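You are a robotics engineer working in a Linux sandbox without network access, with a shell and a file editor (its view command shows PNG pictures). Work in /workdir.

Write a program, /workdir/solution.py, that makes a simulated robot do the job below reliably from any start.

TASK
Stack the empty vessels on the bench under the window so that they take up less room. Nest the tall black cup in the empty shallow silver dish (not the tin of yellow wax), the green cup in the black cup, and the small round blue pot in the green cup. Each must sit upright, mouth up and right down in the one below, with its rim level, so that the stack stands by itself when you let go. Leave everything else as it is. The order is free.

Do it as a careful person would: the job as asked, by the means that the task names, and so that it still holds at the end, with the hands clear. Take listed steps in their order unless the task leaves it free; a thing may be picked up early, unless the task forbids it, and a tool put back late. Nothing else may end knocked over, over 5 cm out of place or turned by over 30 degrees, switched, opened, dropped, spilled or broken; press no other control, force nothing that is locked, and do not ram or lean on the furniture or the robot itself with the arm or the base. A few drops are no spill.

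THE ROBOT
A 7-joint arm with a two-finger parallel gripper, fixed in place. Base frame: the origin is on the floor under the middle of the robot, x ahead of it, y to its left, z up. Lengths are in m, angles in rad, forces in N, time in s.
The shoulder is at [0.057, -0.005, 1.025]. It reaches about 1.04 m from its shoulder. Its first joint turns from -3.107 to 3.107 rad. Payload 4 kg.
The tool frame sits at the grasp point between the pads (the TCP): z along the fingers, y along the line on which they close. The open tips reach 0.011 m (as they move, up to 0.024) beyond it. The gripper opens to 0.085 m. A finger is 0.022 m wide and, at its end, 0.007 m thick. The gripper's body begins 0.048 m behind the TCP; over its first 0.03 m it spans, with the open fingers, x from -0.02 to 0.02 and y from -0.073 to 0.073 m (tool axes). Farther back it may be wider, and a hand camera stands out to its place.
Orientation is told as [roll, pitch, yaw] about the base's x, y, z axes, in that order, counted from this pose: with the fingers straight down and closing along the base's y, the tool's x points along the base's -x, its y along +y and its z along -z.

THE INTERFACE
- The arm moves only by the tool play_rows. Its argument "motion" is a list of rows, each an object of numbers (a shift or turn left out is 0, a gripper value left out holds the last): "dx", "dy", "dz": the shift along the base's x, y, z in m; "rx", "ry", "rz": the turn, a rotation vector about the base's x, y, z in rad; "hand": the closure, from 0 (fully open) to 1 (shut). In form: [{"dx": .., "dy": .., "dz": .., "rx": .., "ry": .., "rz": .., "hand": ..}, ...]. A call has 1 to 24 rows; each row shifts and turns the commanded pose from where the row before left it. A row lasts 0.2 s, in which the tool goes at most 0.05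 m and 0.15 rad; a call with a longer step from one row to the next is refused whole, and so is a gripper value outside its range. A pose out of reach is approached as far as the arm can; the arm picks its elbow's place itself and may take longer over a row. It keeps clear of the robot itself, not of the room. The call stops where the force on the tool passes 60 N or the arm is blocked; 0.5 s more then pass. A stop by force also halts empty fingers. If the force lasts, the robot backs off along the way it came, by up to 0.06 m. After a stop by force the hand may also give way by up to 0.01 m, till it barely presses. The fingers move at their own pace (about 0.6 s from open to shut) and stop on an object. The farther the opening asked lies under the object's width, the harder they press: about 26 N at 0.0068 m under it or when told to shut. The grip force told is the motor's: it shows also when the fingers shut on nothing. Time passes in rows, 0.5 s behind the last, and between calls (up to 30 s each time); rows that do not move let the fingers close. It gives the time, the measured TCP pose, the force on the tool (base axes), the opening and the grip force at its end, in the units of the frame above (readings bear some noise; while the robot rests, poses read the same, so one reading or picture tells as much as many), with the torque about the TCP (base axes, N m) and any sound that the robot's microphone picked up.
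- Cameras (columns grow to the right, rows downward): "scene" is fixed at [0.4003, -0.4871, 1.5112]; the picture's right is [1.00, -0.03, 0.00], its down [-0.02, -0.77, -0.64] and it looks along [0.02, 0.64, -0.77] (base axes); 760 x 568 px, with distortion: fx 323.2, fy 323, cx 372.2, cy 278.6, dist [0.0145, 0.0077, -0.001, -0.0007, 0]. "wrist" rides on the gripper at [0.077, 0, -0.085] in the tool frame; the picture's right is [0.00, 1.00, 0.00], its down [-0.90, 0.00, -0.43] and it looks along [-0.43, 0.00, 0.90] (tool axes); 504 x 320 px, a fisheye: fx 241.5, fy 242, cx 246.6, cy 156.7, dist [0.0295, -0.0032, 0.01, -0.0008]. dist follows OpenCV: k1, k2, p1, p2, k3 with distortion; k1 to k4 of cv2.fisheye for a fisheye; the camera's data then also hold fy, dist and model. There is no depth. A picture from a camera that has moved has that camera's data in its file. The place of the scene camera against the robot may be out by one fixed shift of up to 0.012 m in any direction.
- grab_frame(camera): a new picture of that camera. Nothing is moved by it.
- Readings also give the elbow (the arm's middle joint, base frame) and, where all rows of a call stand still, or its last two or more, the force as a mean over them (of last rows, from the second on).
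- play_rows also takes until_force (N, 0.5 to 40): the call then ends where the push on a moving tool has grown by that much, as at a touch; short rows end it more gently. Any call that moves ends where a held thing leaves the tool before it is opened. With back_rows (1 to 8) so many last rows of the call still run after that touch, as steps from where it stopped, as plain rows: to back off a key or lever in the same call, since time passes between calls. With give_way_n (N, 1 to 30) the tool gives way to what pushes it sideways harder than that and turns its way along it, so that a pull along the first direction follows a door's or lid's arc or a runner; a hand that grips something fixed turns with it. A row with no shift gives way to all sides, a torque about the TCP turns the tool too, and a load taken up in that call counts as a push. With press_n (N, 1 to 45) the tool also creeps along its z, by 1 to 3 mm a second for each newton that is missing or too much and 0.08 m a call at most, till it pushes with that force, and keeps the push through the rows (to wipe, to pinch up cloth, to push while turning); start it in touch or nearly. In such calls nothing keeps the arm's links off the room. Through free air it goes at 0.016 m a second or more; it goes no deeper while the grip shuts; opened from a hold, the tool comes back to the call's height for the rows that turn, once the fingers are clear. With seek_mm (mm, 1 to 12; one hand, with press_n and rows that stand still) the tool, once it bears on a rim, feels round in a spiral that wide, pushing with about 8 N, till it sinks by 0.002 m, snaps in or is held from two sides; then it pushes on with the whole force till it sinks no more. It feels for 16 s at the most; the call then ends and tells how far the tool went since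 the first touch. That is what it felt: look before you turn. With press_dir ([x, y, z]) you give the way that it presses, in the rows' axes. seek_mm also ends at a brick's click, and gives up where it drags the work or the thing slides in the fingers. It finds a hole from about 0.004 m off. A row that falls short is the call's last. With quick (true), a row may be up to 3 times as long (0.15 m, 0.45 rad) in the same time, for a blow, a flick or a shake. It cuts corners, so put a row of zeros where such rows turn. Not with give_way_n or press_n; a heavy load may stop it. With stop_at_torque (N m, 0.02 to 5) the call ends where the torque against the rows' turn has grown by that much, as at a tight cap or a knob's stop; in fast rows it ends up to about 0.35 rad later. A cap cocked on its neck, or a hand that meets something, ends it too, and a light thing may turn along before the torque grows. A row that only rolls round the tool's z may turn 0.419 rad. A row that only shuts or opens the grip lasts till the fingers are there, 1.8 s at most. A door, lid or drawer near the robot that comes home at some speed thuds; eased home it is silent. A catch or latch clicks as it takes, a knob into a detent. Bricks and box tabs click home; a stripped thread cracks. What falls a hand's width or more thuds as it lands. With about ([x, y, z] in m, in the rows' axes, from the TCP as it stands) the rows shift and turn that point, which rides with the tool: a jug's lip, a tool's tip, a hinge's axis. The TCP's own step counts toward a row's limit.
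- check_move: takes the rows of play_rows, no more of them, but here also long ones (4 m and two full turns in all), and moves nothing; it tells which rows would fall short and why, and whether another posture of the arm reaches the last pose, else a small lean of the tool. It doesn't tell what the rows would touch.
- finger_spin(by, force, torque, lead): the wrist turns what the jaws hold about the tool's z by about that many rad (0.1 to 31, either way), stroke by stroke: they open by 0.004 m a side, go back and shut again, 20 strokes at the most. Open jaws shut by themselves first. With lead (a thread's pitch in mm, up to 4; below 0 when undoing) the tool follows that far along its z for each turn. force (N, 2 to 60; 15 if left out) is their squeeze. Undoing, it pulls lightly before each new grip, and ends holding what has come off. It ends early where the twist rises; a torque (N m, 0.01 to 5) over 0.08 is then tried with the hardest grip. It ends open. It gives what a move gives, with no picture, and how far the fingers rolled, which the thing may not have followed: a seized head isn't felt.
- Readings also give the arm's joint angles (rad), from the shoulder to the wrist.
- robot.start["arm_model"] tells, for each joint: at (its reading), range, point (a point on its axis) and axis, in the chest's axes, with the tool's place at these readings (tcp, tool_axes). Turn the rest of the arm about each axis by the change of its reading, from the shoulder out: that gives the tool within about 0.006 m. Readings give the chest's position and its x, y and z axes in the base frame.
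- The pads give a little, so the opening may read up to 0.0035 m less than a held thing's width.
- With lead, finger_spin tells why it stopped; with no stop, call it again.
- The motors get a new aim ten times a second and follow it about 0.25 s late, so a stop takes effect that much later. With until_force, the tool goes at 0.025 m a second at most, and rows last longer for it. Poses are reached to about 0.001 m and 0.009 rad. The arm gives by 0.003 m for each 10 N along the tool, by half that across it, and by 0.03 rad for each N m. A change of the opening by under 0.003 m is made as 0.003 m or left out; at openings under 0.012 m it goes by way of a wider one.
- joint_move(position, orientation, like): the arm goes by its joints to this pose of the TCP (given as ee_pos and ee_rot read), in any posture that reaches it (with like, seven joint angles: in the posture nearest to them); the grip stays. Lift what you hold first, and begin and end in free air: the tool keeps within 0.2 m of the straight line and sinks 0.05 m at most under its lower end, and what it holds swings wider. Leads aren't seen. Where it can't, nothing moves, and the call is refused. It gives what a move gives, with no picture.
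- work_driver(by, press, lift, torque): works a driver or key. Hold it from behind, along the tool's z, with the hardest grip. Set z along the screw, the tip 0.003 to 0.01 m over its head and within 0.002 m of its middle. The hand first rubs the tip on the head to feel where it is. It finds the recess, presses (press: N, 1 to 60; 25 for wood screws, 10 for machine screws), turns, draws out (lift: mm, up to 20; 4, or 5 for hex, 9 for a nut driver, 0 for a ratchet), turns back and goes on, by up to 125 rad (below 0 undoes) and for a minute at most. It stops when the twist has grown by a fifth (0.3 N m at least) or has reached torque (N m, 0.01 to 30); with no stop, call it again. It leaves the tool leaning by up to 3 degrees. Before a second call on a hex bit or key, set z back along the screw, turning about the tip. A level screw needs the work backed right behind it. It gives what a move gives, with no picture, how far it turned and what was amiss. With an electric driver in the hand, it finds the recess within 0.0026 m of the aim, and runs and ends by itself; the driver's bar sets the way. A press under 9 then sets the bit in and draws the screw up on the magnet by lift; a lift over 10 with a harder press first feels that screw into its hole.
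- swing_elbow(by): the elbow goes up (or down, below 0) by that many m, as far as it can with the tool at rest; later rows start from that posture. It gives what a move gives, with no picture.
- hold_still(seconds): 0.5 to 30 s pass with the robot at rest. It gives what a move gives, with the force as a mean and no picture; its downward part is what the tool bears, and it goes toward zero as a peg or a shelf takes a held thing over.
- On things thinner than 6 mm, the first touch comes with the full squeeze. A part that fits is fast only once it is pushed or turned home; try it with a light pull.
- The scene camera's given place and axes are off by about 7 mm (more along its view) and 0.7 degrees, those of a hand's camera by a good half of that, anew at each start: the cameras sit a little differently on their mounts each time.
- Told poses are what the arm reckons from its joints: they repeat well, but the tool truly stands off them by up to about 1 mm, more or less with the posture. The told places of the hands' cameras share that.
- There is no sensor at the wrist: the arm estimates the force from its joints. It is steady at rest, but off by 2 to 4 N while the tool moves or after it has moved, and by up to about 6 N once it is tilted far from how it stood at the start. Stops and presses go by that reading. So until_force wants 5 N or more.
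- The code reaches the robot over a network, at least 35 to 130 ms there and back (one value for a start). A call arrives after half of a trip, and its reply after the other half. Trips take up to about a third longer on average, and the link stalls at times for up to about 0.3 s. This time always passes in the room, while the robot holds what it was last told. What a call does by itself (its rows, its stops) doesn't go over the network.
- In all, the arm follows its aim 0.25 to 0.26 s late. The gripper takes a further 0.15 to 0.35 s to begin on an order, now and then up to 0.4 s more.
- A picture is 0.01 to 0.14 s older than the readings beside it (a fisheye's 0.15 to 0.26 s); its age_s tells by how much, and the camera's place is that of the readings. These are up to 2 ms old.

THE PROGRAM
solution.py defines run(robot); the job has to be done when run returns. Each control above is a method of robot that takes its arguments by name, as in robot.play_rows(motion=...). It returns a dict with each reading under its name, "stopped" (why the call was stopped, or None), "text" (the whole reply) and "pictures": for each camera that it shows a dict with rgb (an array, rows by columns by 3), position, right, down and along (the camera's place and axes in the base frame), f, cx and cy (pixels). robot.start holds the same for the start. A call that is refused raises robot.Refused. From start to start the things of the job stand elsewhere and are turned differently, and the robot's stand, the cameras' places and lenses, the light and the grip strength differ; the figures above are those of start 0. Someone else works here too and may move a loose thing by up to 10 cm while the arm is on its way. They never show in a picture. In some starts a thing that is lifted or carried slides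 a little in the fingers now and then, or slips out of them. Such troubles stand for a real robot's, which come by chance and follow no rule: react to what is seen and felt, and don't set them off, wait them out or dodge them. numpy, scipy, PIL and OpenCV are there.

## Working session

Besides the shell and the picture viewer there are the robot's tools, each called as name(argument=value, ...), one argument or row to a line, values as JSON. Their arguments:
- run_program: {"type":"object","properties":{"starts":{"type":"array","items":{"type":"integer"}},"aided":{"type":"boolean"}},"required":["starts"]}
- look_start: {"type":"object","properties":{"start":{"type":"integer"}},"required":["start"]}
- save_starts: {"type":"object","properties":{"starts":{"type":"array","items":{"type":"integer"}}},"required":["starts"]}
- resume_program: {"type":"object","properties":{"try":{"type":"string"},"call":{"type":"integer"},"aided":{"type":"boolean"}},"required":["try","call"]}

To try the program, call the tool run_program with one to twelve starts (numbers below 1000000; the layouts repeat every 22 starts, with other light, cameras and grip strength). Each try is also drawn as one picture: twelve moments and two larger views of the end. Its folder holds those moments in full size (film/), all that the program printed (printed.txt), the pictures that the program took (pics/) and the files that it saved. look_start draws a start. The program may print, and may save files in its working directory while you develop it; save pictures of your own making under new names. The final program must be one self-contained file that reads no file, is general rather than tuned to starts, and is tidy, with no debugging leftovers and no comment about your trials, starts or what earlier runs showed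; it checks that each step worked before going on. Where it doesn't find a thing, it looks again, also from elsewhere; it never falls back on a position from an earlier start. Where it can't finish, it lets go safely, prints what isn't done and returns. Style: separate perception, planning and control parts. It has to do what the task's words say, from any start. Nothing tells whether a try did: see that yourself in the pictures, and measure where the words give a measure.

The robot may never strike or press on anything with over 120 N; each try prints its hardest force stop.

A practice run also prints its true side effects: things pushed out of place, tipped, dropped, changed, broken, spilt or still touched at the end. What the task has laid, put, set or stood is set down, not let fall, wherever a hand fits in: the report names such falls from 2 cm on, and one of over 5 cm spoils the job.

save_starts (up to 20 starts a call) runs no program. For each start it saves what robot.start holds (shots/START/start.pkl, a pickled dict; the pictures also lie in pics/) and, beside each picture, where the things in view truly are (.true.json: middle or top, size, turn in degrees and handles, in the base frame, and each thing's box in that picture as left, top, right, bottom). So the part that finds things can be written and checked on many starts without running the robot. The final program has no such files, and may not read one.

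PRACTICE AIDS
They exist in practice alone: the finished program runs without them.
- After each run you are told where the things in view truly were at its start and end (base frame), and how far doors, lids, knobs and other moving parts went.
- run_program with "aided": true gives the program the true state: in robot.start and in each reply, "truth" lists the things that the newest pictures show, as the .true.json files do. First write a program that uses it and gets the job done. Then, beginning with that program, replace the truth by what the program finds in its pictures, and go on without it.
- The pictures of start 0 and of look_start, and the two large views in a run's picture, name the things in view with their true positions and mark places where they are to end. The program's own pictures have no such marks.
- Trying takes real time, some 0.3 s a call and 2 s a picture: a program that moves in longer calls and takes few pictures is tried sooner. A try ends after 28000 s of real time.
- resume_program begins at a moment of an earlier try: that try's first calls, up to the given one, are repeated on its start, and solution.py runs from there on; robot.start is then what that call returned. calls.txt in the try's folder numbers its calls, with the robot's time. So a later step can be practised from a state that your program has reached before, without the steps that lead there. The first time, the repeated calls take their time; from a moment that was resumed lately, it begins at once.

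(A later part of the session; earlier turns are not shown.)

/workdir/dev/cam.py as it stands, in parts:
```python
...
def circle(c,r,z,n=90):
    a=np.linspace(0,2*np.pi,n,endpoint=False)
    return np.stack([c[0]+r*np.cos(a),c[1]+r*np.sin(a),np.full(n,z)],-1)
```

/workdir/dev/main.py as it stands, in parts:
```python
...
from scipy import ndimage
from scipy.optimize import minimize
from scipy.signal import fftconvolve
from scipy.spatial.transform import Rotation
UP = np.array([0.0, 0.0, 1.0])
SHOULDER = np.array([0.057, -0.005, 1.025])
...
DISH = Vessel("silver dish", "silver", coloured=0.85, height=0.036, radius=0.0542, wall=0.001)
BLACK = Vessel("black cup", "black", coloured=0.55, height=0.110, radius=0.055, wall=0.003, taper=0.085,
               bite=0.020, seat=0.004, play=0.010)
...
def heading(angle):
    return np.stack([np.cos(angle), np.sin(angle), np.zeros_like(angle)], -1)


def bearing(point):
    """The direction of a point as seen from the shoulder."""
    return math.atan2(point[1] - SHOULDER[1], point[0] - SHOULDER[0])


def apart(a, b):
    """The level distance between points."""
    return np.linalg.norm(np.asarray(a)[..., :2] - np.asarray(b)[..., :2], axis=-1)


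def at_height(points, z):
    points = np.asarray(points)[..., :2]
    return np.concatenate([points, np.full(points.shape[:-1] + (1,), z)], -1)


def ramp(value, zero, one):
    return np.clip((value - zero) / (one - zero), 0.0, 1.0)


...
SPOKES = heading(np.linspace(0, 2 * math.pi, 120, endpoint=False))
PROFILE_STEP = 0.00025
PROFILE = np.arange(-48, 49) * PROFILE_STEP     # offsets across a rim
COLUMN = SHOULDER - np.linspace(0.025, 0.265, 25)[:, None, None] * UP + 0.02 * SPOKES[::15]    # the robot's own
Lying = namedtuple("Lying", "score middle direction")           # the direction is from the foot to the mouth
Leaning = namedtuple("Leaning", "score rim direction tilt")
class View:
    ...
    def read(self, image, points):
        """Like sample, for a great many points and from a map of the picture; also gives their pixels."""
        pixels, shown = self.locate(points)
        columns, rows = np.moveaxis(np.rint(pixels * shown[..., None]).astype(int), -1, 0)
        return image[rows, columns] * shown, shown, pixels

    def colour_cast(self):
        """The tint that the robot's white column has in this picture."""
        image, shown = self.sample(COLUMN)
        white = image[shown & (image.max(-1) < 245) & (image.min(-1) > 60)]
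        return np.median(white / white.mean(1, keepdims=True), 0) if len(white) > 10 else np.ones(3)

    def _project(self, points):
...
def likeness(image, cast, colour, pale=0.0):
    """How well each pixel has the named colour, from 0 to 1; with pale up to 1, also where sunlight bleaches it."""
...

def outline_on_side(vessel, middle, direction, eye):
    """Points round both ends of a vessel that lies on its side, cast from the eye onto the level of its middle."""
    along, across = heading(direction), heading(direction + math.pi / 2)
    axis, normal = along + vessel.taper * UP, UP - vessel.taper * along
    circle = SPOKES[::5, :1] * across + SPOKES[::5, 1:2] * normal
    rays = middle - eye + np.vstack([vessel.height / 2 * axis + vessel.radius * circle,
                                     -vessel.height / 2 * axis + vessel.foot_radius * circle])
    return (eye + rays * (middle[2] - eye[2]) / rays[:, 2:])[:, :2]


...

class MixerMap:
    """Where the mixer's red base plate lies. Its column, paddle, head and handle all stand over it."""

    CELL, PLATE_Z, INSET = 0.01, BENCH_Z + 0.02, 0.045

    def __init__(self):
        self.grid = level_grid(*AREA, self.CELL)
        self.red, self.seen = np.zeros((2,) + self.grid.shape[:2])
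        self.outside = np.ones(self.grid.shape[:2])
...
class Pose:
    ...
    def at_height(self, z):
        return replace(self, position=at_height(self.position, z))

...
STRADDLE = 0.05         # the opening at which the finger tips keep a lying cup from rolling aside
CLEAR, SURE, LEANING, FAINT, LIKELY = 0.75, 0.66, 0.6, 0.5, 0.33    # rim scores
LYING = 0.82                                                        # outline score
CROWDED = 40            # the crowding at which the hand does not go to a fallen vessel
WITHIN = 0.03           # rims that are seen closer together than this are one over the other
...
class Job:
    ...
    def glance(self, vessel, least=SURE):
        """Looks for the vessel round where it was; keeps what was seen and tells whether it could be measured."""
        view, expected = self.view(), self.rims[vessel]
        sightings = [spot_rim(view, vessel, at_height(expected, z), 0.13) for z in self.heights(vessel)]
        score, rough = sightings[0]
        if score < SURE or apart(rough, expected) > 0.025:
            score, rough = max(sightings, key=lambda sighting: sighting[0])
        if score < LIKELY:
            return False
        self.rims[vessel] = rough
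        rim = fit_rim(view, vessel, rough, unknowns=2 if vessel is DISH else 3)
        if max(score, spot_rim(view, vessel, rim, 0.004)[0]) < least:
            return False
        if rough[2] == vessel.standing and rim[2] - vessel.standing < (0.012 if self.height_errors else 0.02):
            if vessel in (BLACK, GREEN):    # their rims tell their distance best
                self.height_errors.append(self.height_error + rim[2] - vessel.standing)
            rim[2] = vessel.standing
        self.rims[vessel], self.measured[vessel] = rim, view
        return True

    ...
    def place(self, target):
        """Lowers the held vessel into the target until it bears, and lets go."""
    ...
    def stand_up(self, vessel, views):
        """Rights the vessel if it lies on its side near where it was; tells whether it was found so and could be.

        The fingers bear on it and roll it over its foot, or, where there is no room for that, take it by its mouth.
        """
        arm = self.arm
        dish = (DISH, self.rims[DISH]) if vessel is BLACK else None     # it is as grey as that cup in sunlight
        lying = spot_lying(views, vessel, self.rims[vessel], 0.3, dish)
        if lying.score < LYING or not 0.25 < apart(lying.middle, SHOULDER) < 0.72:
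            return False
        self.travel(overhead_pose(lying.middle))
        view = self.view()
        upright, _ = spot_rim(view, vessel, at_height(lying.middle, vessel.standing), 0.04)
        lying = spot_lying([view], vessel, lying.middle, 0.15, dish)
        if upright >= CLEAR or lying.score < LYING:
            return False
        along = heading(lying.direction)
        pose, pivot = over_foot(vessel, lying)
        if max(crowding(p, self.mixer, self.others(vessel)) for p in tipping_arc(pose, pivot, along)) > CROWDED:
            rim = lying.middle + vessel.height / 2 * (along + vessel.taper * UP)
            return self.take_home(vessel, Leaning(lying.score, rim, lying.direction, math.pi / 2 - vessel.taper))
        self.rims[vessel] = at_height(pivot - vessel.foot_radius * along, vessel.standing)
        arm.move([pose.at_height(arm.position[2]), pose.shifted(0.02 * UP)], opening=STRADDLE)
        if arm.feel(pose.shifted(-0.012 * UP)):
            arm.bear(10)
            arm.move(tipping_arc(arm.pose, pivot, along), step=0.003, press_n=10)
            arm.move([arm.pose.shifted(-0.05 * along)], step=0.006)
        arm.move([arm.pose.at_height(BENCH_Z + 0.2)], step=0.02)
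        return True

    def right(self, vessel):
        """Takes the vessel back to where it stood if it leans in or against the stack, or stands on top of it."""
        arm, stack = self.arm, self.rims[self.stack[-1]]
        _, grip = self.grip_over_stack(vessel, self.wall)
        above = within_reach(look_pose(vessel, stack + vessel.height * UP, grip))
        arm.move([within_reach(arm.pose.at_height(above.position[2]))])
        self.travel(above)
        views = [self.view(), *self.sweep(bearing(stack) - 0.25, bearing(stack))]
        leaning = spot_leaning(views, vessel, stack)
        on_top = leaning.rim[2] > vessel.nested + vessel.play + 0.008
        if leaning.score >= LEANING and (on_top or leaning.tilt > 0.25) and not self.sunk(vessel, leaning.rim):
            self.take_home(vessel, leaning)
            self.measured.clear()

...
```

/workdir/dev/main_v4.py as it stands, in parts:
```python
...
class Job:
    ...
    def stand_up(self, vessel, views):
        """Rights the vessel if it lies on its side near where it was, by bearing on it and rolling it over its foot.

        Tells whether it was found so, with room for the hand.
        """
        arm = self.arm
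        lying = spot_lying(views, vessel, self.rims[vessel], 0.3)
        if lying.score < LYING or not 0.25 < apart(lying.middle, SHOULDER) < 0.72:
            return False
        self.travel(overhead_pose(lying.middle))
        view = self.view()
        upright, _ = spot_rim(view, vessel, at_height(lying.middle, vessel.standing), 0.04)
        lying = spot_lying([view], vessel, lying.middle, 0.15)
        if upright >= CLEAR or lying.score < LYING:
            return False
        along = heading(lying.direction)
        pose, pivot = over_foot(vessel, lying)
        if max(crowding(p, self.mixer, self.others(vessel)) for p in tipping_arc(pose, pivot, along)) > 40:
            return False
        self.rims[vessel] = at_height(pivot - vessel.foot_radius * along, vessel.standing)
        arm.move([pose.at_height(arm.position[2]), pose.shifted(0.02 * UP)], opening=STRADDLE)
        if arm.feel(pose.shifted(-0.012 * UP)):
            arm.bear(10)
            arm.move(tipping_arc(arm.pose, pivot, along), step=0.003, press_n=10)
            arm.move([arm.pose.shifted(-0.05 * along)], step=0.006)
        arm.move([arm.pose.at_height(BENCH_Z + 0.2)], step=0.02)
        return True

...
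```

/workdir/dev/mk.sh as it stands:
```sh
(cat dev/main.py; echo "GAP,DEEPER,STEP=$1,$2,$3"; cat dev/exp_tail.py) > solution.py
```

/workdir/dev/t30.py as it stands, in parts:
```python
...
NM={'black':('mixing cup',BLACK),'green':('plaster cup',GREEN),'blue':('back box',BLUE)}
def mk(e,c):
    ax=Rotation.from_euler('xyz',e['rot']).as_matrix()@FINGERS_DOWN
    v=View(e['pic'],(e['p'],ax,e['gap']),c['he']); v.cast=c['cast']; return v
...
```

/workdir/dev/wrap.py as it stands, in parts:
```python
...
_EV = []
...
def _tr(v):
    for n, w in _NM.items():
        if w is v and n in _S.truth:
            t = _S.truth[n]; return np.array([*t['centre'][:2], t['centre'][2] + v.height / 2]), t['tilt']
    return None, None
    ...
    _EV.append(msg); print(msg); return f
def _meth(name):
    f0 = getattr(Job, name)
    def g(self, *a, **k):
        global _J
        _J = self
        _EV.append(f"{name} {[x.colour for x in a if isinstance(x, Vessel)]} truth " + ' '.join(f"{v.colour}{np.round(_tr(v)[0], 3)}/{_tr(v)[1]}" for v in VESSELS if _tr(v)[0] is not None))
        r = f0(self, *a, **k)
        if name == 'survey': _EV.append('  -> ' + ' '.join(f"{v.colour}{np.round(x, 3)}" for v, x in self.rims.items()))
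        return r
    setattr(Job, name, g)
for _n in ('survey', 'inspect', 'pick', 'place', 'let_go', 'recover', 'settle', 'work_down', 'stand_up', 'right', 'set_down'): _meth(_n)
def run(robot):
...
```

View /workdir/dev/a.png

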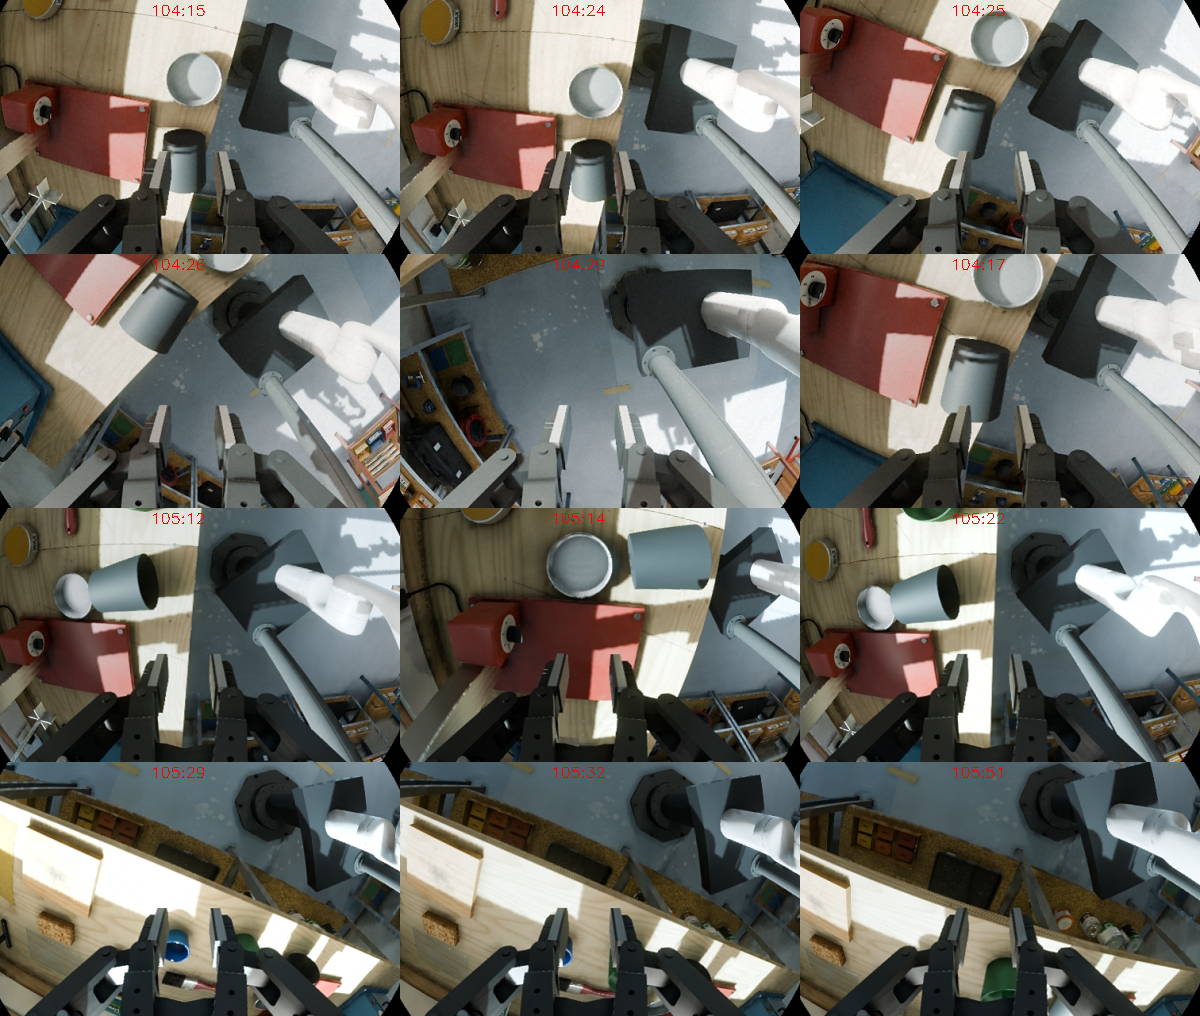

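```bash
cd /workdir && cat dev/t30.py && python3 - <<'E'
import glob,pickle,numpy as np
for f in sorted(glob.glob('runs/*/log.pkl')):
    try: log=pickle.load(open(f,'rb'))
    except Exception as e: continue
    if not log or not isinstance(log[0],dict) or 'truth' not in log[0]: continue
    for n in ('mixing cup','plaster cup','back box'):
        ids=[i for i,e in enumerate(log) if n in e['truth'] and 75<e['truth'][n].get('tilt',0)<110 and e['truth'][n]['centre'][2]>0.9 and e['cam']=='wrist']
        if ids: print(f.split('/')[1],n,ids[0],ids[-1],len(ids),log[ids[-1]]['truth'][n]['centre'],[ (i,log[i].get('tag','')[:7]) for i in ids if 'stand' in log[i].get('tag','')])
E
```

```text
import sys,glob,pickle,time
sys.path.insert(0,'/workdir/dev')
from main import *
NM={'black':('mixing cup',BLACK),'green':('plaster cup',GREEN),'blue':('back box',BLUE)}
def mk(e,c):
    ax=Rotation.from_euler('xyz',e['rot']).as_matrix()@FINGERS_DOWN
    v=View(e['pic'],(e['p'],ax,e['gap']),c['he']); v.cast=c['cast']; return v
tiles=[]
for d in sorted(sum([glob.glob(f'/workdir/runs/{a}*/cases.pkl') for a in sys.argv[1:]],[])):
    log=pickle.load(open(d.replace('cases','log'),'rb'))
    for c in pickle.load(open(d,'rb')):
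        name,v=NM[c['v']]; views=[mk(log[i],c) for i in c['pics']]; t=log[c['pics'][-1]]['truth'][name]
        top={BLACK:DISH,GREEN:BLACK,BLUE:GREEN}[v].nested
        if len(views)==4: views=[views[0],views[1],views[3]]
        t0=time.time(); f=spot_leaning(views,v,at_height(c['tgt'],top))
        turn=Rotation.from_rotvec(f.tilt*heading(f.direction+math.pi/2)); mid=f.rim-turn.apply(v.height/2*UP)
        sh=[tilted_rim_scores([w],v,np.array([[*f.rim,*turn.as_rotvec()[:2]]]),1.0)[0] for w in views]
        print(d.split('/')[3],c['v'],f'{f.score:.2f}',np.round(sh,2),'err',np.round(1000*(mid-t['centre'])),'tilt',round(math.degrees(f.tilt)),t['tilt'],'dir',round(math.degrees(f.direction)),f'{time.time()-t0:.1f}s')
        row=[]
        for w in views[-4:]:
            im=w.rgb.astype(np.uint8).copy()
            for r,h,col in ((v.radius,1,(255,0,0)),(v.foot_radius,-1,(255,255,0))):
                px,_=w._project(mid+turn.apply(r*SPOKES[::3]+h*v.height/2*UP))
                for q in px: cv2.circle(im,tuple(int(x) for x in q),1,col,-1)
            cx,cy=w._project(np.array([t['centre']]))[0][0].astype(int)
            im=cv2.copyMakeBorder(im,300,300,300,300,cv2.BORDER_CONSTANT); cx=np.clip(cx,-150,650);cy=np.clip(cy,-150,450)
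            row.append(cv2.resize(im[cy+200:cy+400,cx+200:cx+400],(150,150),interpolation=cv2.INTER_AREA))
        row+= [np.zeros((150,150,3),np.uint8)]*(4-len(row))
        tiles.append(np.hstack(row))
if len(tiles)%2: tiles.append(np.zeros_like(tiles[0]))
cv2.imwrite('/workdir/dev/a.png',np.vstack([np.hstack(tiles[i:i+2]) for i in range(0,len(tiles),2)])[...,::-1])
011_start2 plaster cup 20 40 18 [0.454, 0.177, 0.947] []
012_start45 plaster cup 18 32 12 [0.356, 0.116, 0.947] []
019_start49 plaster cup 8 107 90 [0.498, 0.035, 0.947] []
021_start49 plaster cup 16 132 107 [0.44, -0.186, 0.946] [(30, 'stand_u'), (44, 'stand_u'), (58, 'stand_u'), (72, 'stand_u'), (88, 'stand_u'), (102, 'stand_u'), (116, 'stand_u'), (130, 'stand_u')]
025_start49 mixing cup 43 94 47 [0.456, 0.109, 0.95] []
025_start49 plaster cup 16 30 14 [0.446, -0.181, 0.947] [(30, 'stand_u')]
031_start91 plaster cup 16 30 14 [0.47, -0.164, 0.947] [(30, 'stand_u')]
035_start60 plaster cup 19 34 15 [0.423, -0.1, 0.947] [(34, 'stand_u')]
035_start60 back box 70 111 39 [0.412, -0.035, 0.931] []
035_start61 back box 26 40 14 [0.516, 0.366, 0.931] []
041_start103 plaster cup 23 27 5 [0.446, -0.154, 0.947] []
041_start104 mixing cup 12 16 5 [0.373, 0.223, 0.95] []
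041_start2019 mixing cup 9 13 5 [0.317, 0.328, 0.95] []
042_start108 plaster cup 15 19 5 [0.572, 0.277, 0.947] []
043_start101 plaster cup 33 79 44 [0.606, -0.401, 0.947] [(61, 'stand_u'), (76, 'stand_u')]
043_start102 plaster cup 19 69 48 [0.506, -0.134, 0.947] [(35, 'stand_u')]
043_start105 mixing cup 10 115 100 [0.353, 0.339, 0.95] []
044_start104 mixing cup 12 57 43 [0.345, 0.234, 0.95] [(29, 'stand_u')]
044_start105 mixing cup 10 90 77 [0.352, 0.329, 0.95] [(51, 'stand_u'), (68, 'stand_u'), (85, 'stand_u')]
044_start111 mixing cup 13 28 15 [0.312, 0.415, 0.95] [(28, 'stand_u')]
044_start111 plaster cup 55 85 29 [0.448, 0.146, 0.947] [(71, 'stand_u'), (85, 'stand_u')]
```

```bash
cd /workdir && cp dev/main.py dev/main_v5a.py && python3 - <<'E'
s=open('dev/main.py').read()
a=s.index('def outline_on_side('); b=s.index('class MixerMap')
new='''def outline_scores(views, vessel, centres, outline, blur, pale):
    """Scores guesses much as rim_map does; outline gives each one's points, from its centre, for an eye's place."""
    along = outline_shown = coloured = inside_shown = 0
    for view in views:
        slopes = cv2.Sobel(view.rgb, cv2.CV_32F, 1, 0) + 1j * cv2.Sobel(view.rgb, cv2.CV_32F, 0, 1)
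        edges = ndimage.gaussian_filter((slopes ** 2).mean(-1) / ((np.abs(slopes) ** 2).mean(-1) + 256), blur)
        points = outline(view.origin)
        found, shown, pixels = view.read(edges, centres[:, None] + points)
        tangents = (np.roll(pixels, 1, 1) - np.roll(pixels, -1, 1)) @ [1, 1j]
        along -= (found * np.exp(-2j * np.angle(tangents))).real.mean(1)
        outline_shown += shown.mean(1)
        colour = likeness(view.rgb, view.cast, vessel.colour, pale)
        found, shown, _ = view.read(colour, centres[:, None] + 0.6 * points[:, ::3])
        coloured += found.sum(1)
        inside_shown += shown.sum(1)
    return along / np.maximum(outline_shown, 0.7 * min(len(views), 3)) * ramp(coloured / (inside_shown + 1), 0.3, 0.8)


def best_guess(score, guesses, step):
    """The best (score, guess): ever fewer of a great many, none of them alike, are bettered by ever finer steps."""
    random, tries = np.random.default_rng(0), len(guesses) // 5
    for blur, share in ((4.0, 10), (3.0, 30), (2.2, 100), (1.6, 300), (1.2, 1000), (1.0, 3000), (0.9, tries)):
        scores = score(guesses, blur)
        ranked = guesses[np.argsort(-scores)]
        _, unlike = np.unique(np.floor(ranked / np.multiply(12, step)), axis=0, return_index=True)
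        guesses = np.resize(ranked[np.sort(unlike)[:math.ceil(tries / share)]], (tries, len(step)))
        guesses += blur * random.normal(0, step, guesses.shape)
    return scores.max(), ranked[0]


def spot_leaning(views, vessel, stack):
    """The rim, in several pictures at once, of the vessel as it may lean in, on or against the top of the stack."""
    def score(guesses, blur):
        turns = Rotation.from_rotvec(at_height(guesses[:, 3:], 0.0)).as_matrix()
        spokes = (vessel.radius - vessel.wall / 2) * SPOKES[::5] @ turns.transpose(0, 2, 1)
        return outline_scores(views, vessel, guesses[:, :3], lambda eye: spokes, blur, pale=0.5)

    way, out, z, tilt = np.random.default_rng(1).uniform(
        [0, -0.02, vessel.standing - 0.02, 0], [2 * math.pi, 0.16, stack[2] + vessel.height + 0.01, 1.0], (150000, 4)).T
    guesses = np.column_stack([(stack + out[:, None] * heading(way))[:, :2], z,
                               tilt[:, None] * heading(way + math.pi / 2)[:, :2]])
    best, (*rim, x, y) = best_guess(score, guesses, step=(0.001, 0.001, 0.001, 0.025, 0.025))
    return Leaning(best, np.array(rim), math.atan2(-x, y), math.hypot(x, y))


def outlines_on_side(vessel, directions, eyes):
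    """The outlines of a vessel that lies in these directions, as seen from eyes; all places are from its middle."""
    along = heading(directions)
    axes = np.stack([along + vessel.taper * UP, heading(directions + math.pi / 2), UP - vessel.taper * along], 1)
    x, y, z = (axes @ eyes[..., None]).transpose(1, 0, 2)
    girth = (vessel.radius + vessel.foot_radius) / 2
    in_sight = np.arccos(np.minimum((girth + vessel.taper * x) / np.hypot(y, z), 1))    # half the wall's visible arc
    lengthwise, around = SQUARE.T * [[vessel.height / 2], [1]]
    end_in_sight = lengthwise * (x - lengthwise) > 0
    angles = np.arctan2(z, y) + np.where(end_in_sight, math.pi + around * (in_sight - math.pi), around * in_sight)
    radii = girth + vessel.taper * lengthwise
    return np.stack(np.broadcast_arrays(lengthwise, radii * np.cos(angles), radii * np.sin(angles)), -1) @ axes


def spot_lying(views, vessel, near, within):
    """The vessel's outline as it may lie on its side near a point."""
    def score(guesses, blur):
        middles = at_height(guesses, vessel.lying)
        return outline_scores(views, vessel, middles,
                              lambda eye: outlines_on_side(vessel, guesses[:, 2], eye - middles), blur, pale=1.0)

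    guesses = np.random.default_rng(1).uniform([*(near[:2] - within), 0], [*(near[:2] + within), 2 * math.pi],
                                               (int(80000 * within), 3))
    best, guess = best_guess(score, guesses, step=(0.001, 0.001, 0.025))
    return Lying(best, at_height(guess, vessel.lying), guess[2])


'''
s=s[:a]+new+s[b:]
s=s.replace('''PROFILE_STEP = 0.00025
''','''SQUARE = SPOKES[1::3, :2] / np.abs(SPOKES[1::3]).max(1, keepdims=True)
PROFILE_STEP = 0.00025
''')
s=s.replace("from scipy.optimize import minimize\n","")
open('dev/main.py','w').write(s)
E
cat > dev/t33.py <<'E'
import sys,glob,pickle,time
sys.path.insert(0,'/workdir/dev')
from main import *
from multiprocessing import Pool
exec(open('/workdir/dev/t30.py').read().split('tiles=[]')[0].split('from main import *')[1])
def groups(log):
    g=[]
    for i,e in enumerate(log):
        if e.get('tag','').startswith('sweep survey') and e['cam']=='wrist':
            if g and g[-1][-1]==i-1: g[-1].append(i)
            else: g.append([i])
    return [x[-8:] for x in g if len(x)>=8]
cases=[]
for run in sys.argv[1:]:
    run,col=run.split(':'); log=pickle.load(open(f'/workdir/runs/{run}/log.pkl','rb')); name,v=NM[col]
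    gs=[g for g in groups(log) if name in log[g[0]]['truth']]
    ly=[g for g in gs if log[g[0]]['truth'][name]['tilt']>75]
    seen=[]
    for g in ly:
        c=tuple(log[g[0]]['truth'][name]['centre'])
        if c not in seen: seen.append(c); cases.append((run,col,g))
def one(a):
    run,col,g=a; log=pickle.load(open(f'/workdir/runs/{run}/log.pkl','rb')); name,v=NM[col]
    c=dict(he=0,cast=np.ones(3)); c['cast']=mk([e for e in log if e['cam']=='wrist'][0],c).colour_cast()
    views=[mk(log[i],c) for i in g]; cen=np.array(log[g[0]]['truth'][name]['centre'])
    t0=time.time(); f=spot_lying(views,v,cen+[0.05,-0.05,0],0.3); dt=time.time()-t0
    # false candidates: a window away from it
    b=bearing(cen); b2=b-1.1 if b>0.3 else b+1.1
    f2=spot_lying(views,v,SHOULDER+0.4*heading(b2),0.25)
    out=f"{run} {col} {f.score:.2f} err {np.round(1000*(f.middle-cen))[:2]} dir {math.degrees(f.direction)%360:.0f} {dt:.1f}s | false {f2.score:.2f} {np.round(f2.middle[:2],2)} d={apart(f2.middle,cen):.2f}"
    nxt=g[-1]+1
    if nxt<len(log) and log[nxt]['tag'].startswith('stand_up'):
        f3=spot_lying([mk(log[nxt],c)],v,f.middle,0.05); out+=f" | over {f3.score:.2f} {np.round(1000*(f3.middle-cen))[:2]} {math.degrees(f3.direction)%360:.0f}"
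    w=min(views,key=lambda w:apart(w.origin,cen))
    im=w.rgb.astype(np.uint8).copy()
    pts=f.middle+outlines_on_side(v,np.array([f.direction]),(w.origin-f.middle)[None])[0]
    for q,sq in zip(w._project(pts)[0],SQUARE): cv2.circle(im,tuple(int(x) for x in q),1,(255,0,0) if sq[0]>0.99 else (255,255,0),-1)
    cx,cy=w._project(cen[None])[0][0].astype(int)
    im=cv2.copyMakeBorder(im,300,300,300,300,cv2.BORDER_CONSTANT); cx=np.clip(cx,-150,650);cy=np.clip(cy,-150,450)
    return out,im[cy+200:cy+400,cx+200:cx+400]
tiles=[]
for out,t in Pool(4).map(one,cases): print(out); tiles.append(t)
while len(tiles)%6: tiles.append(np.zeros_like(tiles[0]))
cv2.imwrite('/workdir/dev/a.png',np.vstack([np.hstack(tiles[i:i+6]) for i in range(0,len(tiles),6)])[...,::-1])
E
nproc; time python3 dev/t33.py 019_start49:green 021_start49:green 025_start49:black 025_start49:green 031_start91:green 035_start60:green 035_start60:blue 035_start61:blue 043_start101:green 043_start102:green 043_start105:black 044_start104:black 044_start105:black 044_start111:black 044_start111:green
```

```text
2
019_start49 green 0.59 err [-5.  0.] dir 57 10.9s | false 0.02 [0.39 0.33] d=0.31
021_start49 green 0.65 err [-3.  1.] dir 248 11.0s | false 0.00 [0.38 0.38] d=0.57 | over 0.54 [-0. -2.] 248
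021_start49 green 0.67 err [-2.  1.] dir 249 11.3s | false 0.01 [ 0.48 -0.01] d=0.18 | over 0.56 [-1. -1.] 249
021_start49 green 0.66 err [-3.  1.] dir 249 10.8s | false 0.02 [0.38 0.31] d=0.50 | over 0.59 [-1. -0.] 251
021_start49 green 0.70 err [-2.  0.] dir 249 11.0s | false 0.01 [0.39 0.01] d=0.21 | over 0.57 [-0. -1.] 249
021_start49 green 0.63 err [-4. -0.] dir 251 10.7s | false 0.02 [0.37 0.46] d=0.65 | over 0.57 [-6.  7.] 349
025_start49 black 0.42 err [-1. -3.] dir 313 11.5s | false 0.35 [-0.1   0.62] d=0.76
025_start49 green 0.71 err [-5. -0.] dir 248 10.6s | false -0.00 [0.38 0.47] d=0.65 | over 0.56 [2. 0.] 244
031_start91 green 0.81 err [ 1. -5.] dir 291 10.9s | false -0.00 [0.36 0.49] d=0.66 | over 0.93 [-0. -6.] 291
035_start60 green 0.73 err [1. 4.] dir 298 10.2s | false 0.00 [0.33 0.52] d=0.63 | over 0.68 [-1.  2.] 300
035_start60 blue 0.38 err [-1.  1.] dir 246 10.7s | false 0.10 [0.48 0.58] d=0.62
035_start61 blue 0.60 err [-2. -6.] dir 251 10.4s | false 0.07 [ 0.5  -0.42] d=0.79
043_start101 green 0.69 err [-18.   8.] dir 333 10.6s | false -0.00 [0.42 0.4 ] d=0.82
043_start102 green 0.77 err [-5. -3.] dir 241 10.3s | false 0.00 [0.34 0.51] d=0.67 | over 0.56 [-0. -2.] 239
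043_start105 black 0.65 err [2. 5.] dir 236 10.9s | false 0.24 [ 0.42 -0.09] d=0.43
044_start104 black 0.78 err [3. 5.] dir 98 10.6s | false 0.19 [ 0.23 -0.28] d=0.52 | over 0.00 [13. 39.] 57
044_start105 black 0.66 err [3. 4.] dir 237 5.8s | false 0.24 [ 0.42 -0.09] d=0.42
044_start111 black 0.61 err [6. 3.] dir 62 5.1s | false 0.28 [ 0.39 -0.08] d=0.51 | over 0.84 [6. 4.] 62
044_start111 green 0.75 err [6. 0.] dir 327 5.7s | false 0.00 [ 0.39 -0.01] d=0.18 | over 0.85 [6. 1.] 328
044_start111 green 0.79 err [ 8. -1.] dir 268 5.0s | false 0.00 [ 0.36 -0.05] d=0.21 | over 0.86 [ 7. -0.] 270
real	1m42.386s
user	3m12.865s
sys	0m6.414s
```

View /workdir/dev/a.png

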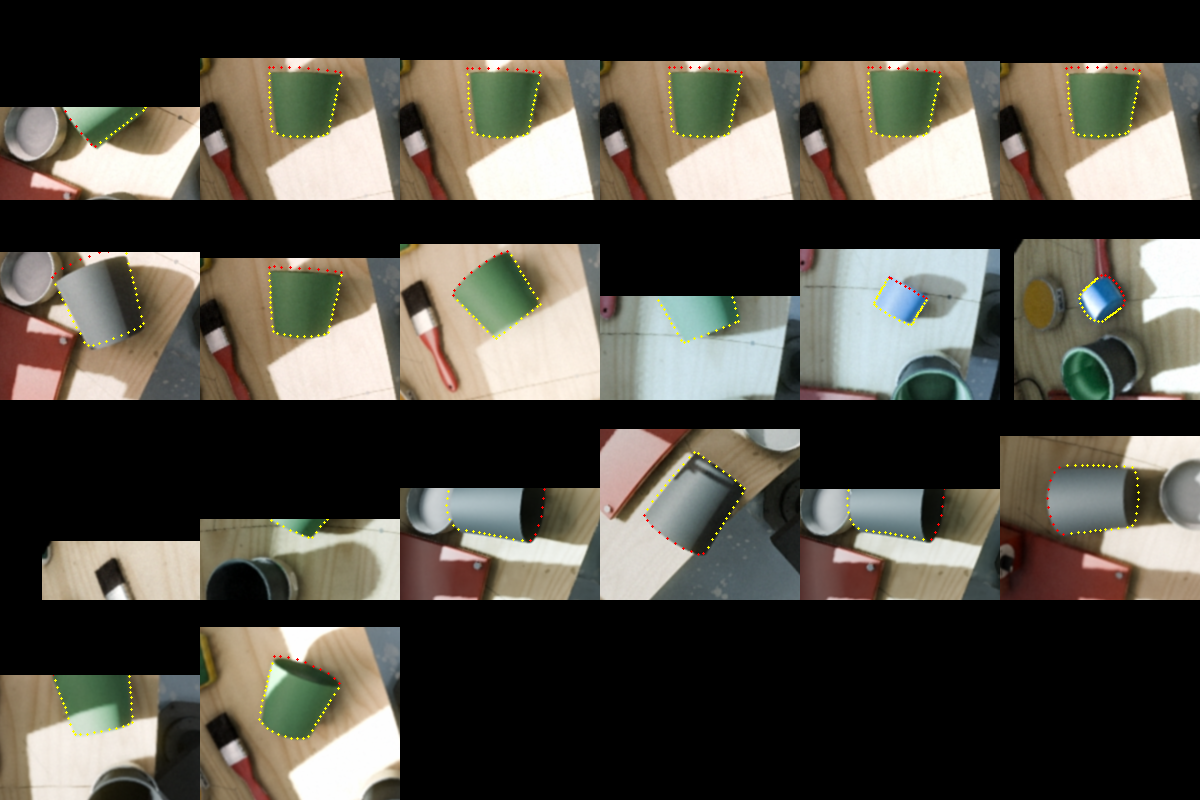

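```bash
cd /workdir && python3 - <<'E'
s=open('dev/main.py').read()
a=s.index('def spot_lying('); b=s.index('class MixerMap')
new='''def spot_lying(views, vessel, near, within):
    """The vessel's outline, in several pictures at once, as it may lie on its side near a point."""
    def score(guesses, blur):
        middles = guesses[:, :3]
        scores = outline_scores(views, vessel, middles,
                                lambda eye: outlines_on_side(vessel, guesses[:, 3], eye - middles), blur, pale=1.0)
        return scores * (np.abs(middles[:, 2] - vessel.lying) < 0.012)

    middle, spread = np.append(at_height(near, vessel.lying), 0), np.array([within, within, 0.005, math.pi])
    guesses = np.random.default_rng(1).uniform(middle - spread, middle + spread, (25000, 4))
    best, guess = best_guess(score, guesses, step=(0.001, 0.001, 0.001, 0.025))
    return Lying(best, at_height(guess, vessel.lying), guess[3])


'''
s=s[:a]+new+s[b:]
open('dev/main.py','w').write(s)
E
sed -i 's/Pool(4)/Pool(2)/' dev/t33.py; time python3 dev/t33.py 019_start49:green 021_start49:green 025_start49:black 025_start49:green 031_start91:green 035_start60:green 035_start60:blue 035_start61:blue 043_start101:green 043_start102:green 043_start105:black 044_start104:black 044_start105:black 044_start111:black 044_start111:green; sed -i 's/^        sh=.*$/        sh=0/' dev/t30.py; cp dev/a.png dev/b.png; python3 dev/t30.py 041 042
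```

```text
019_start49 green 0.71 err [-1.  2.] dir 58 5.3s | false 0.02 [0.39 0.33] d=0.31
021_start49 green 0.81 err [0. 2.] dir 251 5.3s | false 0.00 [0.37 0.37] d=0.56 | over 0.89 [-0.  3.] 251
021_start49 green 0.81 err [2. 3.] dir 252 5.2s | false 0.02 [ 0.48 -0.01] d=0.18 | over 0.90 [0. 3.] 251
021_start49 green 0.84 err [-0.  2.] dir 251 5.2s | false 0.02 [0.38 0.31] d=0.50 | over 0.90 [0. 3.] 251
021_start49 green 0.83 err [1. 1.] dir 251 5.1s | false 0.02 [0.39 0.02] d=0.21 | over 0.90 [-0.  3.] 251
021_start49 green 0.82 err [1. 2.] dir 251 5.1s | false 0.01 [0.38 0.47] d=0.66 | over 0.89 [-0.  3.] 251
025_start49 black 0.40 err [-25. -12.] dir 281 5.3s | false 0.36 [-0.11  0.63] d=0.77
025_start49 green 0.84 err [0. 1.] dir 248 5.1s | false -0.00 [0.38 0.47] d=0.66 | over 0.89 [0. 4.] 248
031_start91 green 0.82 err [ 2. -6.] dir 290 5.0s | false -0.00 [0.36 0.49] d=0.66 | over 0.94 [-0. -6.] 291
035_start60 green 0.75 err [0. 3.] dir 298 5.2s | false 0.00 [0.33 0.52] d=0.63 | over 0.85 [-0.  1.] 299
035_start60 blue 0.40 err [-2. -1.] dir 245 5.1s | false 0.11 [0.48 0.59] d=0.63
035_start61 blue 0.62 err [ 1. -5.] dir 166 5.0s | false 0.07 [ 0.51 -0.42] d=0.79
043_start101 green 0.75 err [11. -7.] dir 60 5.0s | false -0.00 [0.42 0.41] d=0.83
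043_start102 green 0.81 err [-2. -2.] dir 242 5.1s | false 0.00 [0.34 0.52] d=0.67 | over 0.78 [-3.  0.] 242
043_start105 black 0.69 err [3. 8.] dir 236 5.3s | false 0.24 [ 0.42 -0.09] d=0.43
044_start104 black 0.78 err [2. 6.] dir 99 5.2s | false 0.17 [ 0.19 -0.3 ] d=0.56 | over 0.00 [ 5. 53.] 166
044_start105 black 0.71 err [3. 7.] dir 237 5.2s | false 0.24 [ 0.42 -0.09] d=0.42
044_start111 black 0.65 err [7. 6.] dir 63 5.2s | false 0.28 [ 0.39 -0.08] d=0.51 | over 0.85 [6. 4.] 62
044_start111 green 0.79 err [6. 2.] dir 327 5.2s | false 0.00 [ 0.39 -0.  ] d=0.17 | over 0.87 [6. 1.] 328
044_start111 green 0.80 err [8. 0.] dir 268 4.9s | false -0.00 [ 0.36 -0.04] d=0.21 | over 0.88 [7. 0.] 271
041_start100 black 0.91 0 err [ 2. -4. -1.] tilt 34 35 dir -43 6.1s
041_start101 black 0.91 0 err [ 2. -4. -5.] tilt 42 42 dir -69 6.2s
041_start102 black 0.90 0 err [-4. -1. -1.] tilt 3 0 dir 24 6.4s
041_start103 black 0.82 0 err [-1. -6.  0.] tilt 2 0 dir 107 6.3s
041_start103 green 0.48 0 err [-54.   9. -20.] tilt 39 84 dir -24 6.5s
041_start104 black 0.56 0 err [ -66. -199.   12.] tilt 69 85 dir 178 6.5s
041_start105 black 0.88 0 err [2. 6. 2.] tilt 1 0 dir 130 7.0s
041_start106 black 0.88 0 err [ 1.  1. -1.] tilt 3 0 dir 4 6.5s
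041_start2019 black 0.24 0 err [131. 137. -33.] tilt 44 85 dir -119 6.2s
042_start107 green 0.68 0 err [-4.  4. -2.] tilt 39 40 dir 81 6.3s
042_start108 green 0.00 0 err [-407.   99.   28.] tilt 60 84 dir -174 6.4s
042_start109 green 0.89 0 err [ 8. -4.  1.] tilt 0 0 dir -21 6.2s
042_start110 green 0.86 0 err [-7. -1.  3.] tilt 42 41 dir -113 6.1s
042_start111 green 0.73 0 err [ 7.  2. -2.] tilt 35 35 dir 139 6.1s
042_start112 green 0.76 0 err [0. 4. 3.] tilt 29 28 dir -46 6.1s
real	1m58.752s
user	3m28.616s
sys	0m5.496s
```

```bash
cd /workdir && python3 - <<'E'
s=open('dev/main.py').read()
def rep(a,b):
    global s
    assert s.count(a)==1,(a,s.count(a)); s=s.replace(a,b)
rep('''        dish = (DISH, self.rims[DISH]) if vessel is BLACK else None     # it is as grey as that cup in sunlight
        lying = spot_lying(views, vessel, self.rims[vessel], 0.3, dish)
        if lying.score < LYING or not''','''        lying = spot_lying(views, vessel, self.rims[vessel], 0.3)
        if lying.score < LIKELY or not''')
rep('''        lying = spot_lying([view], vessel, lying.middle, 0.15, dish)
        if upright >= CLEAR or lying.score < LYING:''','''        lying = spot_lying([view], vessel, lying.middle, 0.06)
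        if upright >= CLEAR or lying.score < FALLEN:''')
rep('''CLEAR, SURE, LEANING, FAINT, LIKELY = 0.75, 0.66, 0.6, 0.5, 0.33    # rim scores
LYING = 0.82                                                        # outline score
''','''CLEAR, SURE, FALLEN, FAINT, LIKELY = 0.75, 0.66, 0.6, 0.5, 0.33     # scores of rims and outlines
''')
rep("leaning.score >= LEANING","leaning.score >= FALLEN")
rep("self.rims[vessel], self.measured[vessel] = rim, view","self.rims[vessel], self.measured[vessel] = at_height(rim, max(rim[2], vessel.standing)), view")
open('dev/main.py','w').write(s)
w=open('dev/wrap.py').read()
w=w.replace("def _meth(name):",'''_sy = spot_lying
def spot_lying(views, v, near, within):
    f = _sy(views, v, near, within); t, tilt = _tr(v)
    msg = f"    lying {v.colour} {len(views)} views {f.score:.2f} tilt {tilt} dir {math.degrees(f.direction) % 360:.0f} err {None if t is None else np.round(1000 * (f.middle + v.height / 2 * UP - t))}"
    _EV.append(msg); print(msg); return f
def _meth(name):''').replace("'right', 'set_down')","'right', 'set_down', 'take_home')")
open('dev/wrap.py','w').write(w)
E
(cat dev/main.py dev/wrap.py dev/exp9.py; echo "SEED=0; COLLECT=False; WHICH={BLACK:(0.03,0.1), GREEN:(0.02,0.07)}") > solution.py
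```

```text
(no output)
```

run_program(
  starts=[104,105,103,108],
  aided=true,
)

```text
start 104: the program ran to its end; ended at 340 s after 262 calls; force stops 0; side effects: oil pad was pushed out of place; picture: runs/045_start104/film.png
truly, at the start (base frame, m): mixing cup middle [0.416, 0.446, 0.955], turned 173.0 degrees; hard oil dish middle [0.361, 0.061, 0.918], turned -40.0 degrees; plaster cup middle [0.374, -0.193, 0.945], turned 56.0 degrees; back box middle [0.322, -0.368, 0.923], turned 4.0 degrees; mixer paddle middle [0.58, 0.25, 1.172], turned to 0.0 degrees (shut 0.0, open 360.0); filler mixer head middle [0.609, 0.25, 1.394], slid to 0.0 (shut 0.0, open 0.17); paint shaker timer dial middle [0.46, 0.682, 1.075], turned to 0.0 degrees (shut 0.0, open 120.0); paint shaker stop button middle [0.466, 0.658, 0.99], slid to -0.0 (shut 0.0, open 0.003); filler mixer speed dial middle [0.67, 0.172, 0.98], turned to 0.0 degrees (shut 0.0, open 150.0)
truly, at the end (base frame, m): mixing cup middle [0.36, -0.003, 0.959], turned 172.0 degrees; hard oil dish middle [0.363, -0.003, 0.918], turned -39.0 degrees; plaster cup middle [0.36, -0.002, 0.969], turned 69.0 degrees; back box middle [0.358, -0.003, 0.951], turned 44.0 degrees; oil brush middle [0.59, -0.19, 0.908], turned -86.0 degrees; mixer paddle middle [0.58, 0.25, 1.172], turned to 0.0 degrees (shut 0.0, open 360.0); filler mixer speed dial middle [0.67, 0.172, 0.98], turned to 0.0 degrees (shut 0.0, open 150.0); open wax tin middle [0.75, -0.081, 0.914], turned -90.0 degrees
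truly, parts that move: mixer paddle turns from 0 (shut) to 360 (open) degrees: 0 at the start, 0 to 0 on the way, 0 at the end; filler mixer head slides from 0 (shut) to 170 (open) mm: 0 at the start, 0 to 0 on the way, 0 at the end; paint shaker timer dial turns from 0 (shut) to 120 (open) degrees: 0 at the start, 0 to 0 on the way, 0 at the end; paint shaker stop button slides from 0 (shut) to 3 (open) mm: -0 at the start, -0 to -0 on the way, -0 at the end; filler mixer speed dial turns from 0 (shut) to 150 (open) degrees: 0 at the start, 0 to 0 on the way, 0 at the end; paint shaker start button slides from 0 (shut) to 3 (open) mm: -0 at the start, -0 to -0 on the way, -0 at the end; paint shaker door turns from 0 (shut) to 110 (open) degrees: 0 at the start, 0 to 0 on the way, 0 at the end; glass cleaner spray trigger turns from 0 (shut) to 20 (open) degrees: -0 at the start, -0 to -0 on the way, -0 at the end
DROP black d=0.091 -> [-0.011  0.154  0.05 ] 85
Trying again: test.
    leaning black 0.51 tilt 20/85 dir 90 err [ 14. -63. -34.]
    lying black 8 views 0.81 tilt 85 dir 91 err [3. 5. 0.]
    lying black 1 views 0.86 tilt 85 dir 92 err [1. 5. 0.]
Trying again: stopped in row 3: the held thing left the tool; the commanded pose is now the measured one.
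    lying black 8 views 0.78 tilt 85 dir 92 err [2. 6. 0.]
    lying black 1 views 0.87 tilt 85 dir 92 err [-0.  5.  0.]
Trying again: the silver dish is not where it was.
Trying again: the silver dish is not where it was.
DROP green d=0.061 -> [ 0.009 -0.079  0.152] 28
Trying again: test.
    leaning green 0.78 tilt 28/29 dir -76 err [1. 1. 5.]
Trying again: stopped in row 4: the held thing left the tool; the commanded pose is now the measured one.
Done: the black cup in the silver dish.
Done: the green cup in the black cup.
Done: the blue pot in the green cup.
t 339.6 pics 83

start 105: the program ran to its end; ended at 332 s after 223 calls; force stops 1, the hardest at 60 N; side effects: none; picture: runs/045_start105/film.png
truly, at the start (base frame, m): mixing cup middle [0.278, 0.291, 0.955], turned 137.0 degrees; hard oil dish middle [0.429, 0.445, 0.918], turned 175.0 degrees; plaster cup middle [0.473, 0.175, 0.945], turned -168.0 degrees; back box middle [0.614, 0.094, 0.923], turned 54.0 degrees; mixer paddle middle [0.304, 0.587, 1.172], turned to 0.0 degrees (shut 0.0, open 360.0); filler mixer head middle [0.325, 0.608, 1.394], slid to 0.0 (shut 0.0, open 0.17)
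truly, at the end (base frame, m): mixing cup middle [0.451, 0.48, 0.959], turned 152.0 degrees; hard oil dish middle [0.449, 0.48, 0.918], turned 168.0 degrees; plaster cup middle [0.451, 0.48, 0.969], turned -130.0 degrees; back box middle [0.452, 0.483, 0.951], turned 172.0 degrees; mixer paddle middle [0.304, 0.587, 1.172], turned to 0.0 degrees (shut 0.0, open 360.0); oil brush middle [0.622, 0.283, 0.908], turned -41.0 degrees; filler mixer speed dial middle [0.423, 0.595, 0.98], turned to 0.0 degrees (shut 0.0, open 150.0)
truly, parts that move: mixer paddle turns from 0 (shut) to 360 (open) degrees: 0 at the start, 0 to 0 on the way, 0 at the end; filler mixer head slides from 0 (shut) to 170 (open) mm: 0 at the start, 0 to 0 on the way, 0 at the end; filler mixer speed dial turns from 0 (shut) to 150 (open) degrees: 0 at the start, 0 to 0 on the way, 0 at the end
DROP black d=0.069 -> [-0.035 -0.043  0.095] 7
Trying again: test.
    leaning black 0.47 tilt 64/85 dir 131 err [ 91. 121.   7.]
    lying black 8 views 0.74 tilt 85 dir 238 err [3. 9. 0.]
    lying black 1 views 0.91 tilt 85 dir 239 err [1. 7. 0.]
    lying black 8 views 0.79 tilt 85 dir 259 err [ 4. 11.  0.]
    lying black 1 views 0.93 tilt 85 dir 259 err [1. 8. 0.]
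Trying again: stopped in row 3: the force on the tool passed its limit at 60 N (the readings are from after the stop); the commanded pose is now the measured one.
Trying again: the silver dish is not where it was.
DROP green d=0.023 -> [-0.    -0.001  0.133] 30
Trying again: test.
    leaning green 0.76 tilt 30/30 dir 133 err [-3.  3.  1.]
Done: the black cup in the silver dish.
Done: the green cup in the black cup.
Done: the blue pot in the green cup.
t 332.3 pics 71

start 103: the program ran to its end; ended at 220 s after 160 calls; force stops 0; side effects: none; picture: runs/045_start103/film.png
truly, at the start (base frame, m): mixing cup middle [0.432, 0.136, 0.955], turned -97.0 degrees; hard oil dish middle [0.464, 0.0, 0.918], turned -180.0 degrees; plaster cup middle [0.418, -0.196, 0.945], turned -73.0 degrees; back box middle [0.472, -0.473, 0.923], turned -25.0 degrees; mixer paddle middle [0.63, 0.2, 1.172], turned to 0.0 degrees (shut 0.0, open 360.0); filler mixer head middle [0.659, 0.2, 1.394], slid to 0.0 (shut 0.0, open 0.17); oil brush middle [0.64, -0.24, 0.908], turned -86.0 degrees; filler mixer speed dial middle [0.72, 0.122, 0.98], turned to 0.0 degrees (shut 0.0, open 150.0)
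truly, at the end (base frame, m): mixing cup middle [0.431, 0.097, 0.97], turned -81.0 degrees; hard oil dish middle [0.465, 0.0, 0.918], turned 180.0 degrees; plaster cup middle [0.418, -0.196, 0.945], turned -73.0 degrees; back box middle [0.472, -0.473, 0.923], turned -25.0 degrees; oil brush middle [0.64, -0.24, 0.908], turned -86.0 degrees
truly, parts that move: mixer paddle turns from 0 (shut) to 360 (open) degrees: 0 at the start, 0 to 0 on the way, 0 at the end; filler mixer head slides from 0 (shut) to 170 (open) mm: 0 at the start, 0 to 0 on the way, 0 at the end; filler mixer speed dial turns from 0 (shut) to 150 (open) degrees: 0 at the start, 0 to 0 on the way, 0 at the end
Trying again: the black cup hangs askew.
DROP black d=0.079 -> [-0.014  0.068  0.09 ] 2
Trying again: test.
    leaning black 0.44 tilt 4/85 dir -122 err [ 15. -47. -32.]
    lying black 8 views 0.72 tilt 85 dir 114 err [ 2. -3.  0.]
    lying black 1 views 0.79 tilt 85 dir 115 err [ 1. -3.  0.]
    lying black 8 views 0.40 tilt 34 dir 244 err [  7.   3. -20.]
    lying black 1 views 0.50 tilt 34 dir 262 err [  7.  12. -20.]
    lying black 8 views 0.41 tilt 34 dir 248 err [  8.   2. -20.]
    lying black 1 views 0.50 tilt 34 dir 261 err [  5.   8. -20.]
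Stopping: can't make out the black cup.
Not done: the black cup in the silver dish.
Not done: the green cup in the black cup.
Not done: the blue pot in the green cup.
t 219.7 pics 63

start 108: the program ran to its end; ended at 168 s after 114 calls; force stops 0; side effects: none; picture: runs/045_start108/film.png
truly, at the start (base frame, m): mixing cup middle [0.107, 0.576, 0.955], turned -70.0 degrees; hard oil dish middle [0.269, 0.392, 0.918], turned -90.0 degrees; plaster cup middle [0.458, 0.332, 0.945], turned -113.0 degrees; back box middle [0.6, 0.141, 0.923], turned 172.0 degrees; mixer paddle middle [0.269, 0.693, 1.172], turned to 0.0 degrees (shut 0.0, open 360.0)
truly, at the end (base frame, m): mixing cup middle [0.271, 0.389, 0.959], turned -42.0 degrees; hard oil dish middle [0.269, 0.391, 0.918], turned -90.0 degrees; plaster cup middle [0.271, 0.388, 0.969], turned -93.0 degrees; back box middle [0.271, 0.39, 0.951], turned -151.0 degrees; oil brush middle [0.587, 0.389, 0.908], turned -41.0 degrees; mixer paddle middle [0.269, 0.693, 1.172], turned to 0.0 degrees (shut 0.0, open 360.0)
truly, parts that move: mixer paddle turns from 0 (shut) to 360 (open) degrees: 0 at the start, 0 to 0 on the way, 0 at the end; filler mixer speed dial turns from 0 (shut) to 150 (open) degrees: 0 at the start, 0 to 0 on the way, 0 at the end; filler mixer head slides from 0 (shut) to 170 (open) mm: 0 at the start, 0 to 0 on the way, 0 at the end; paint shaker stop button slides from 0 (shut) to 3 (open) mm: -0 at the start, -0 to -0 on the way, -0 at the end; paint shaker timer dial turns from 0 (shut) to 120 (open) degrees: 0 at the start, 0 to 0 on the way, 0 at the end; glass cleaner spray trigger turns from 0 (shut) to 20 (open) degrees: -0 at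 the start, -0 to -0 on the way, -0 at the end
DROP black d=0.041 -> [-0.002 -0.002  0.059] 0
Trying again: test.
    leaning black 0.86 tilt 4/0 dir 82 err [ 4. -0. -2.]
DROP green d=0.041 -> [-0.01   0.004  0.133] 30
Trying again: test.
    leaning green 0.86 tilt 31/30 dir 147 err [ 4. -2.  2.]
Done: the black cup in the silver dish.
Done: the green cup in the black cup.
Done: the blue pot in the green cup.
t 168.1 pics 33
```

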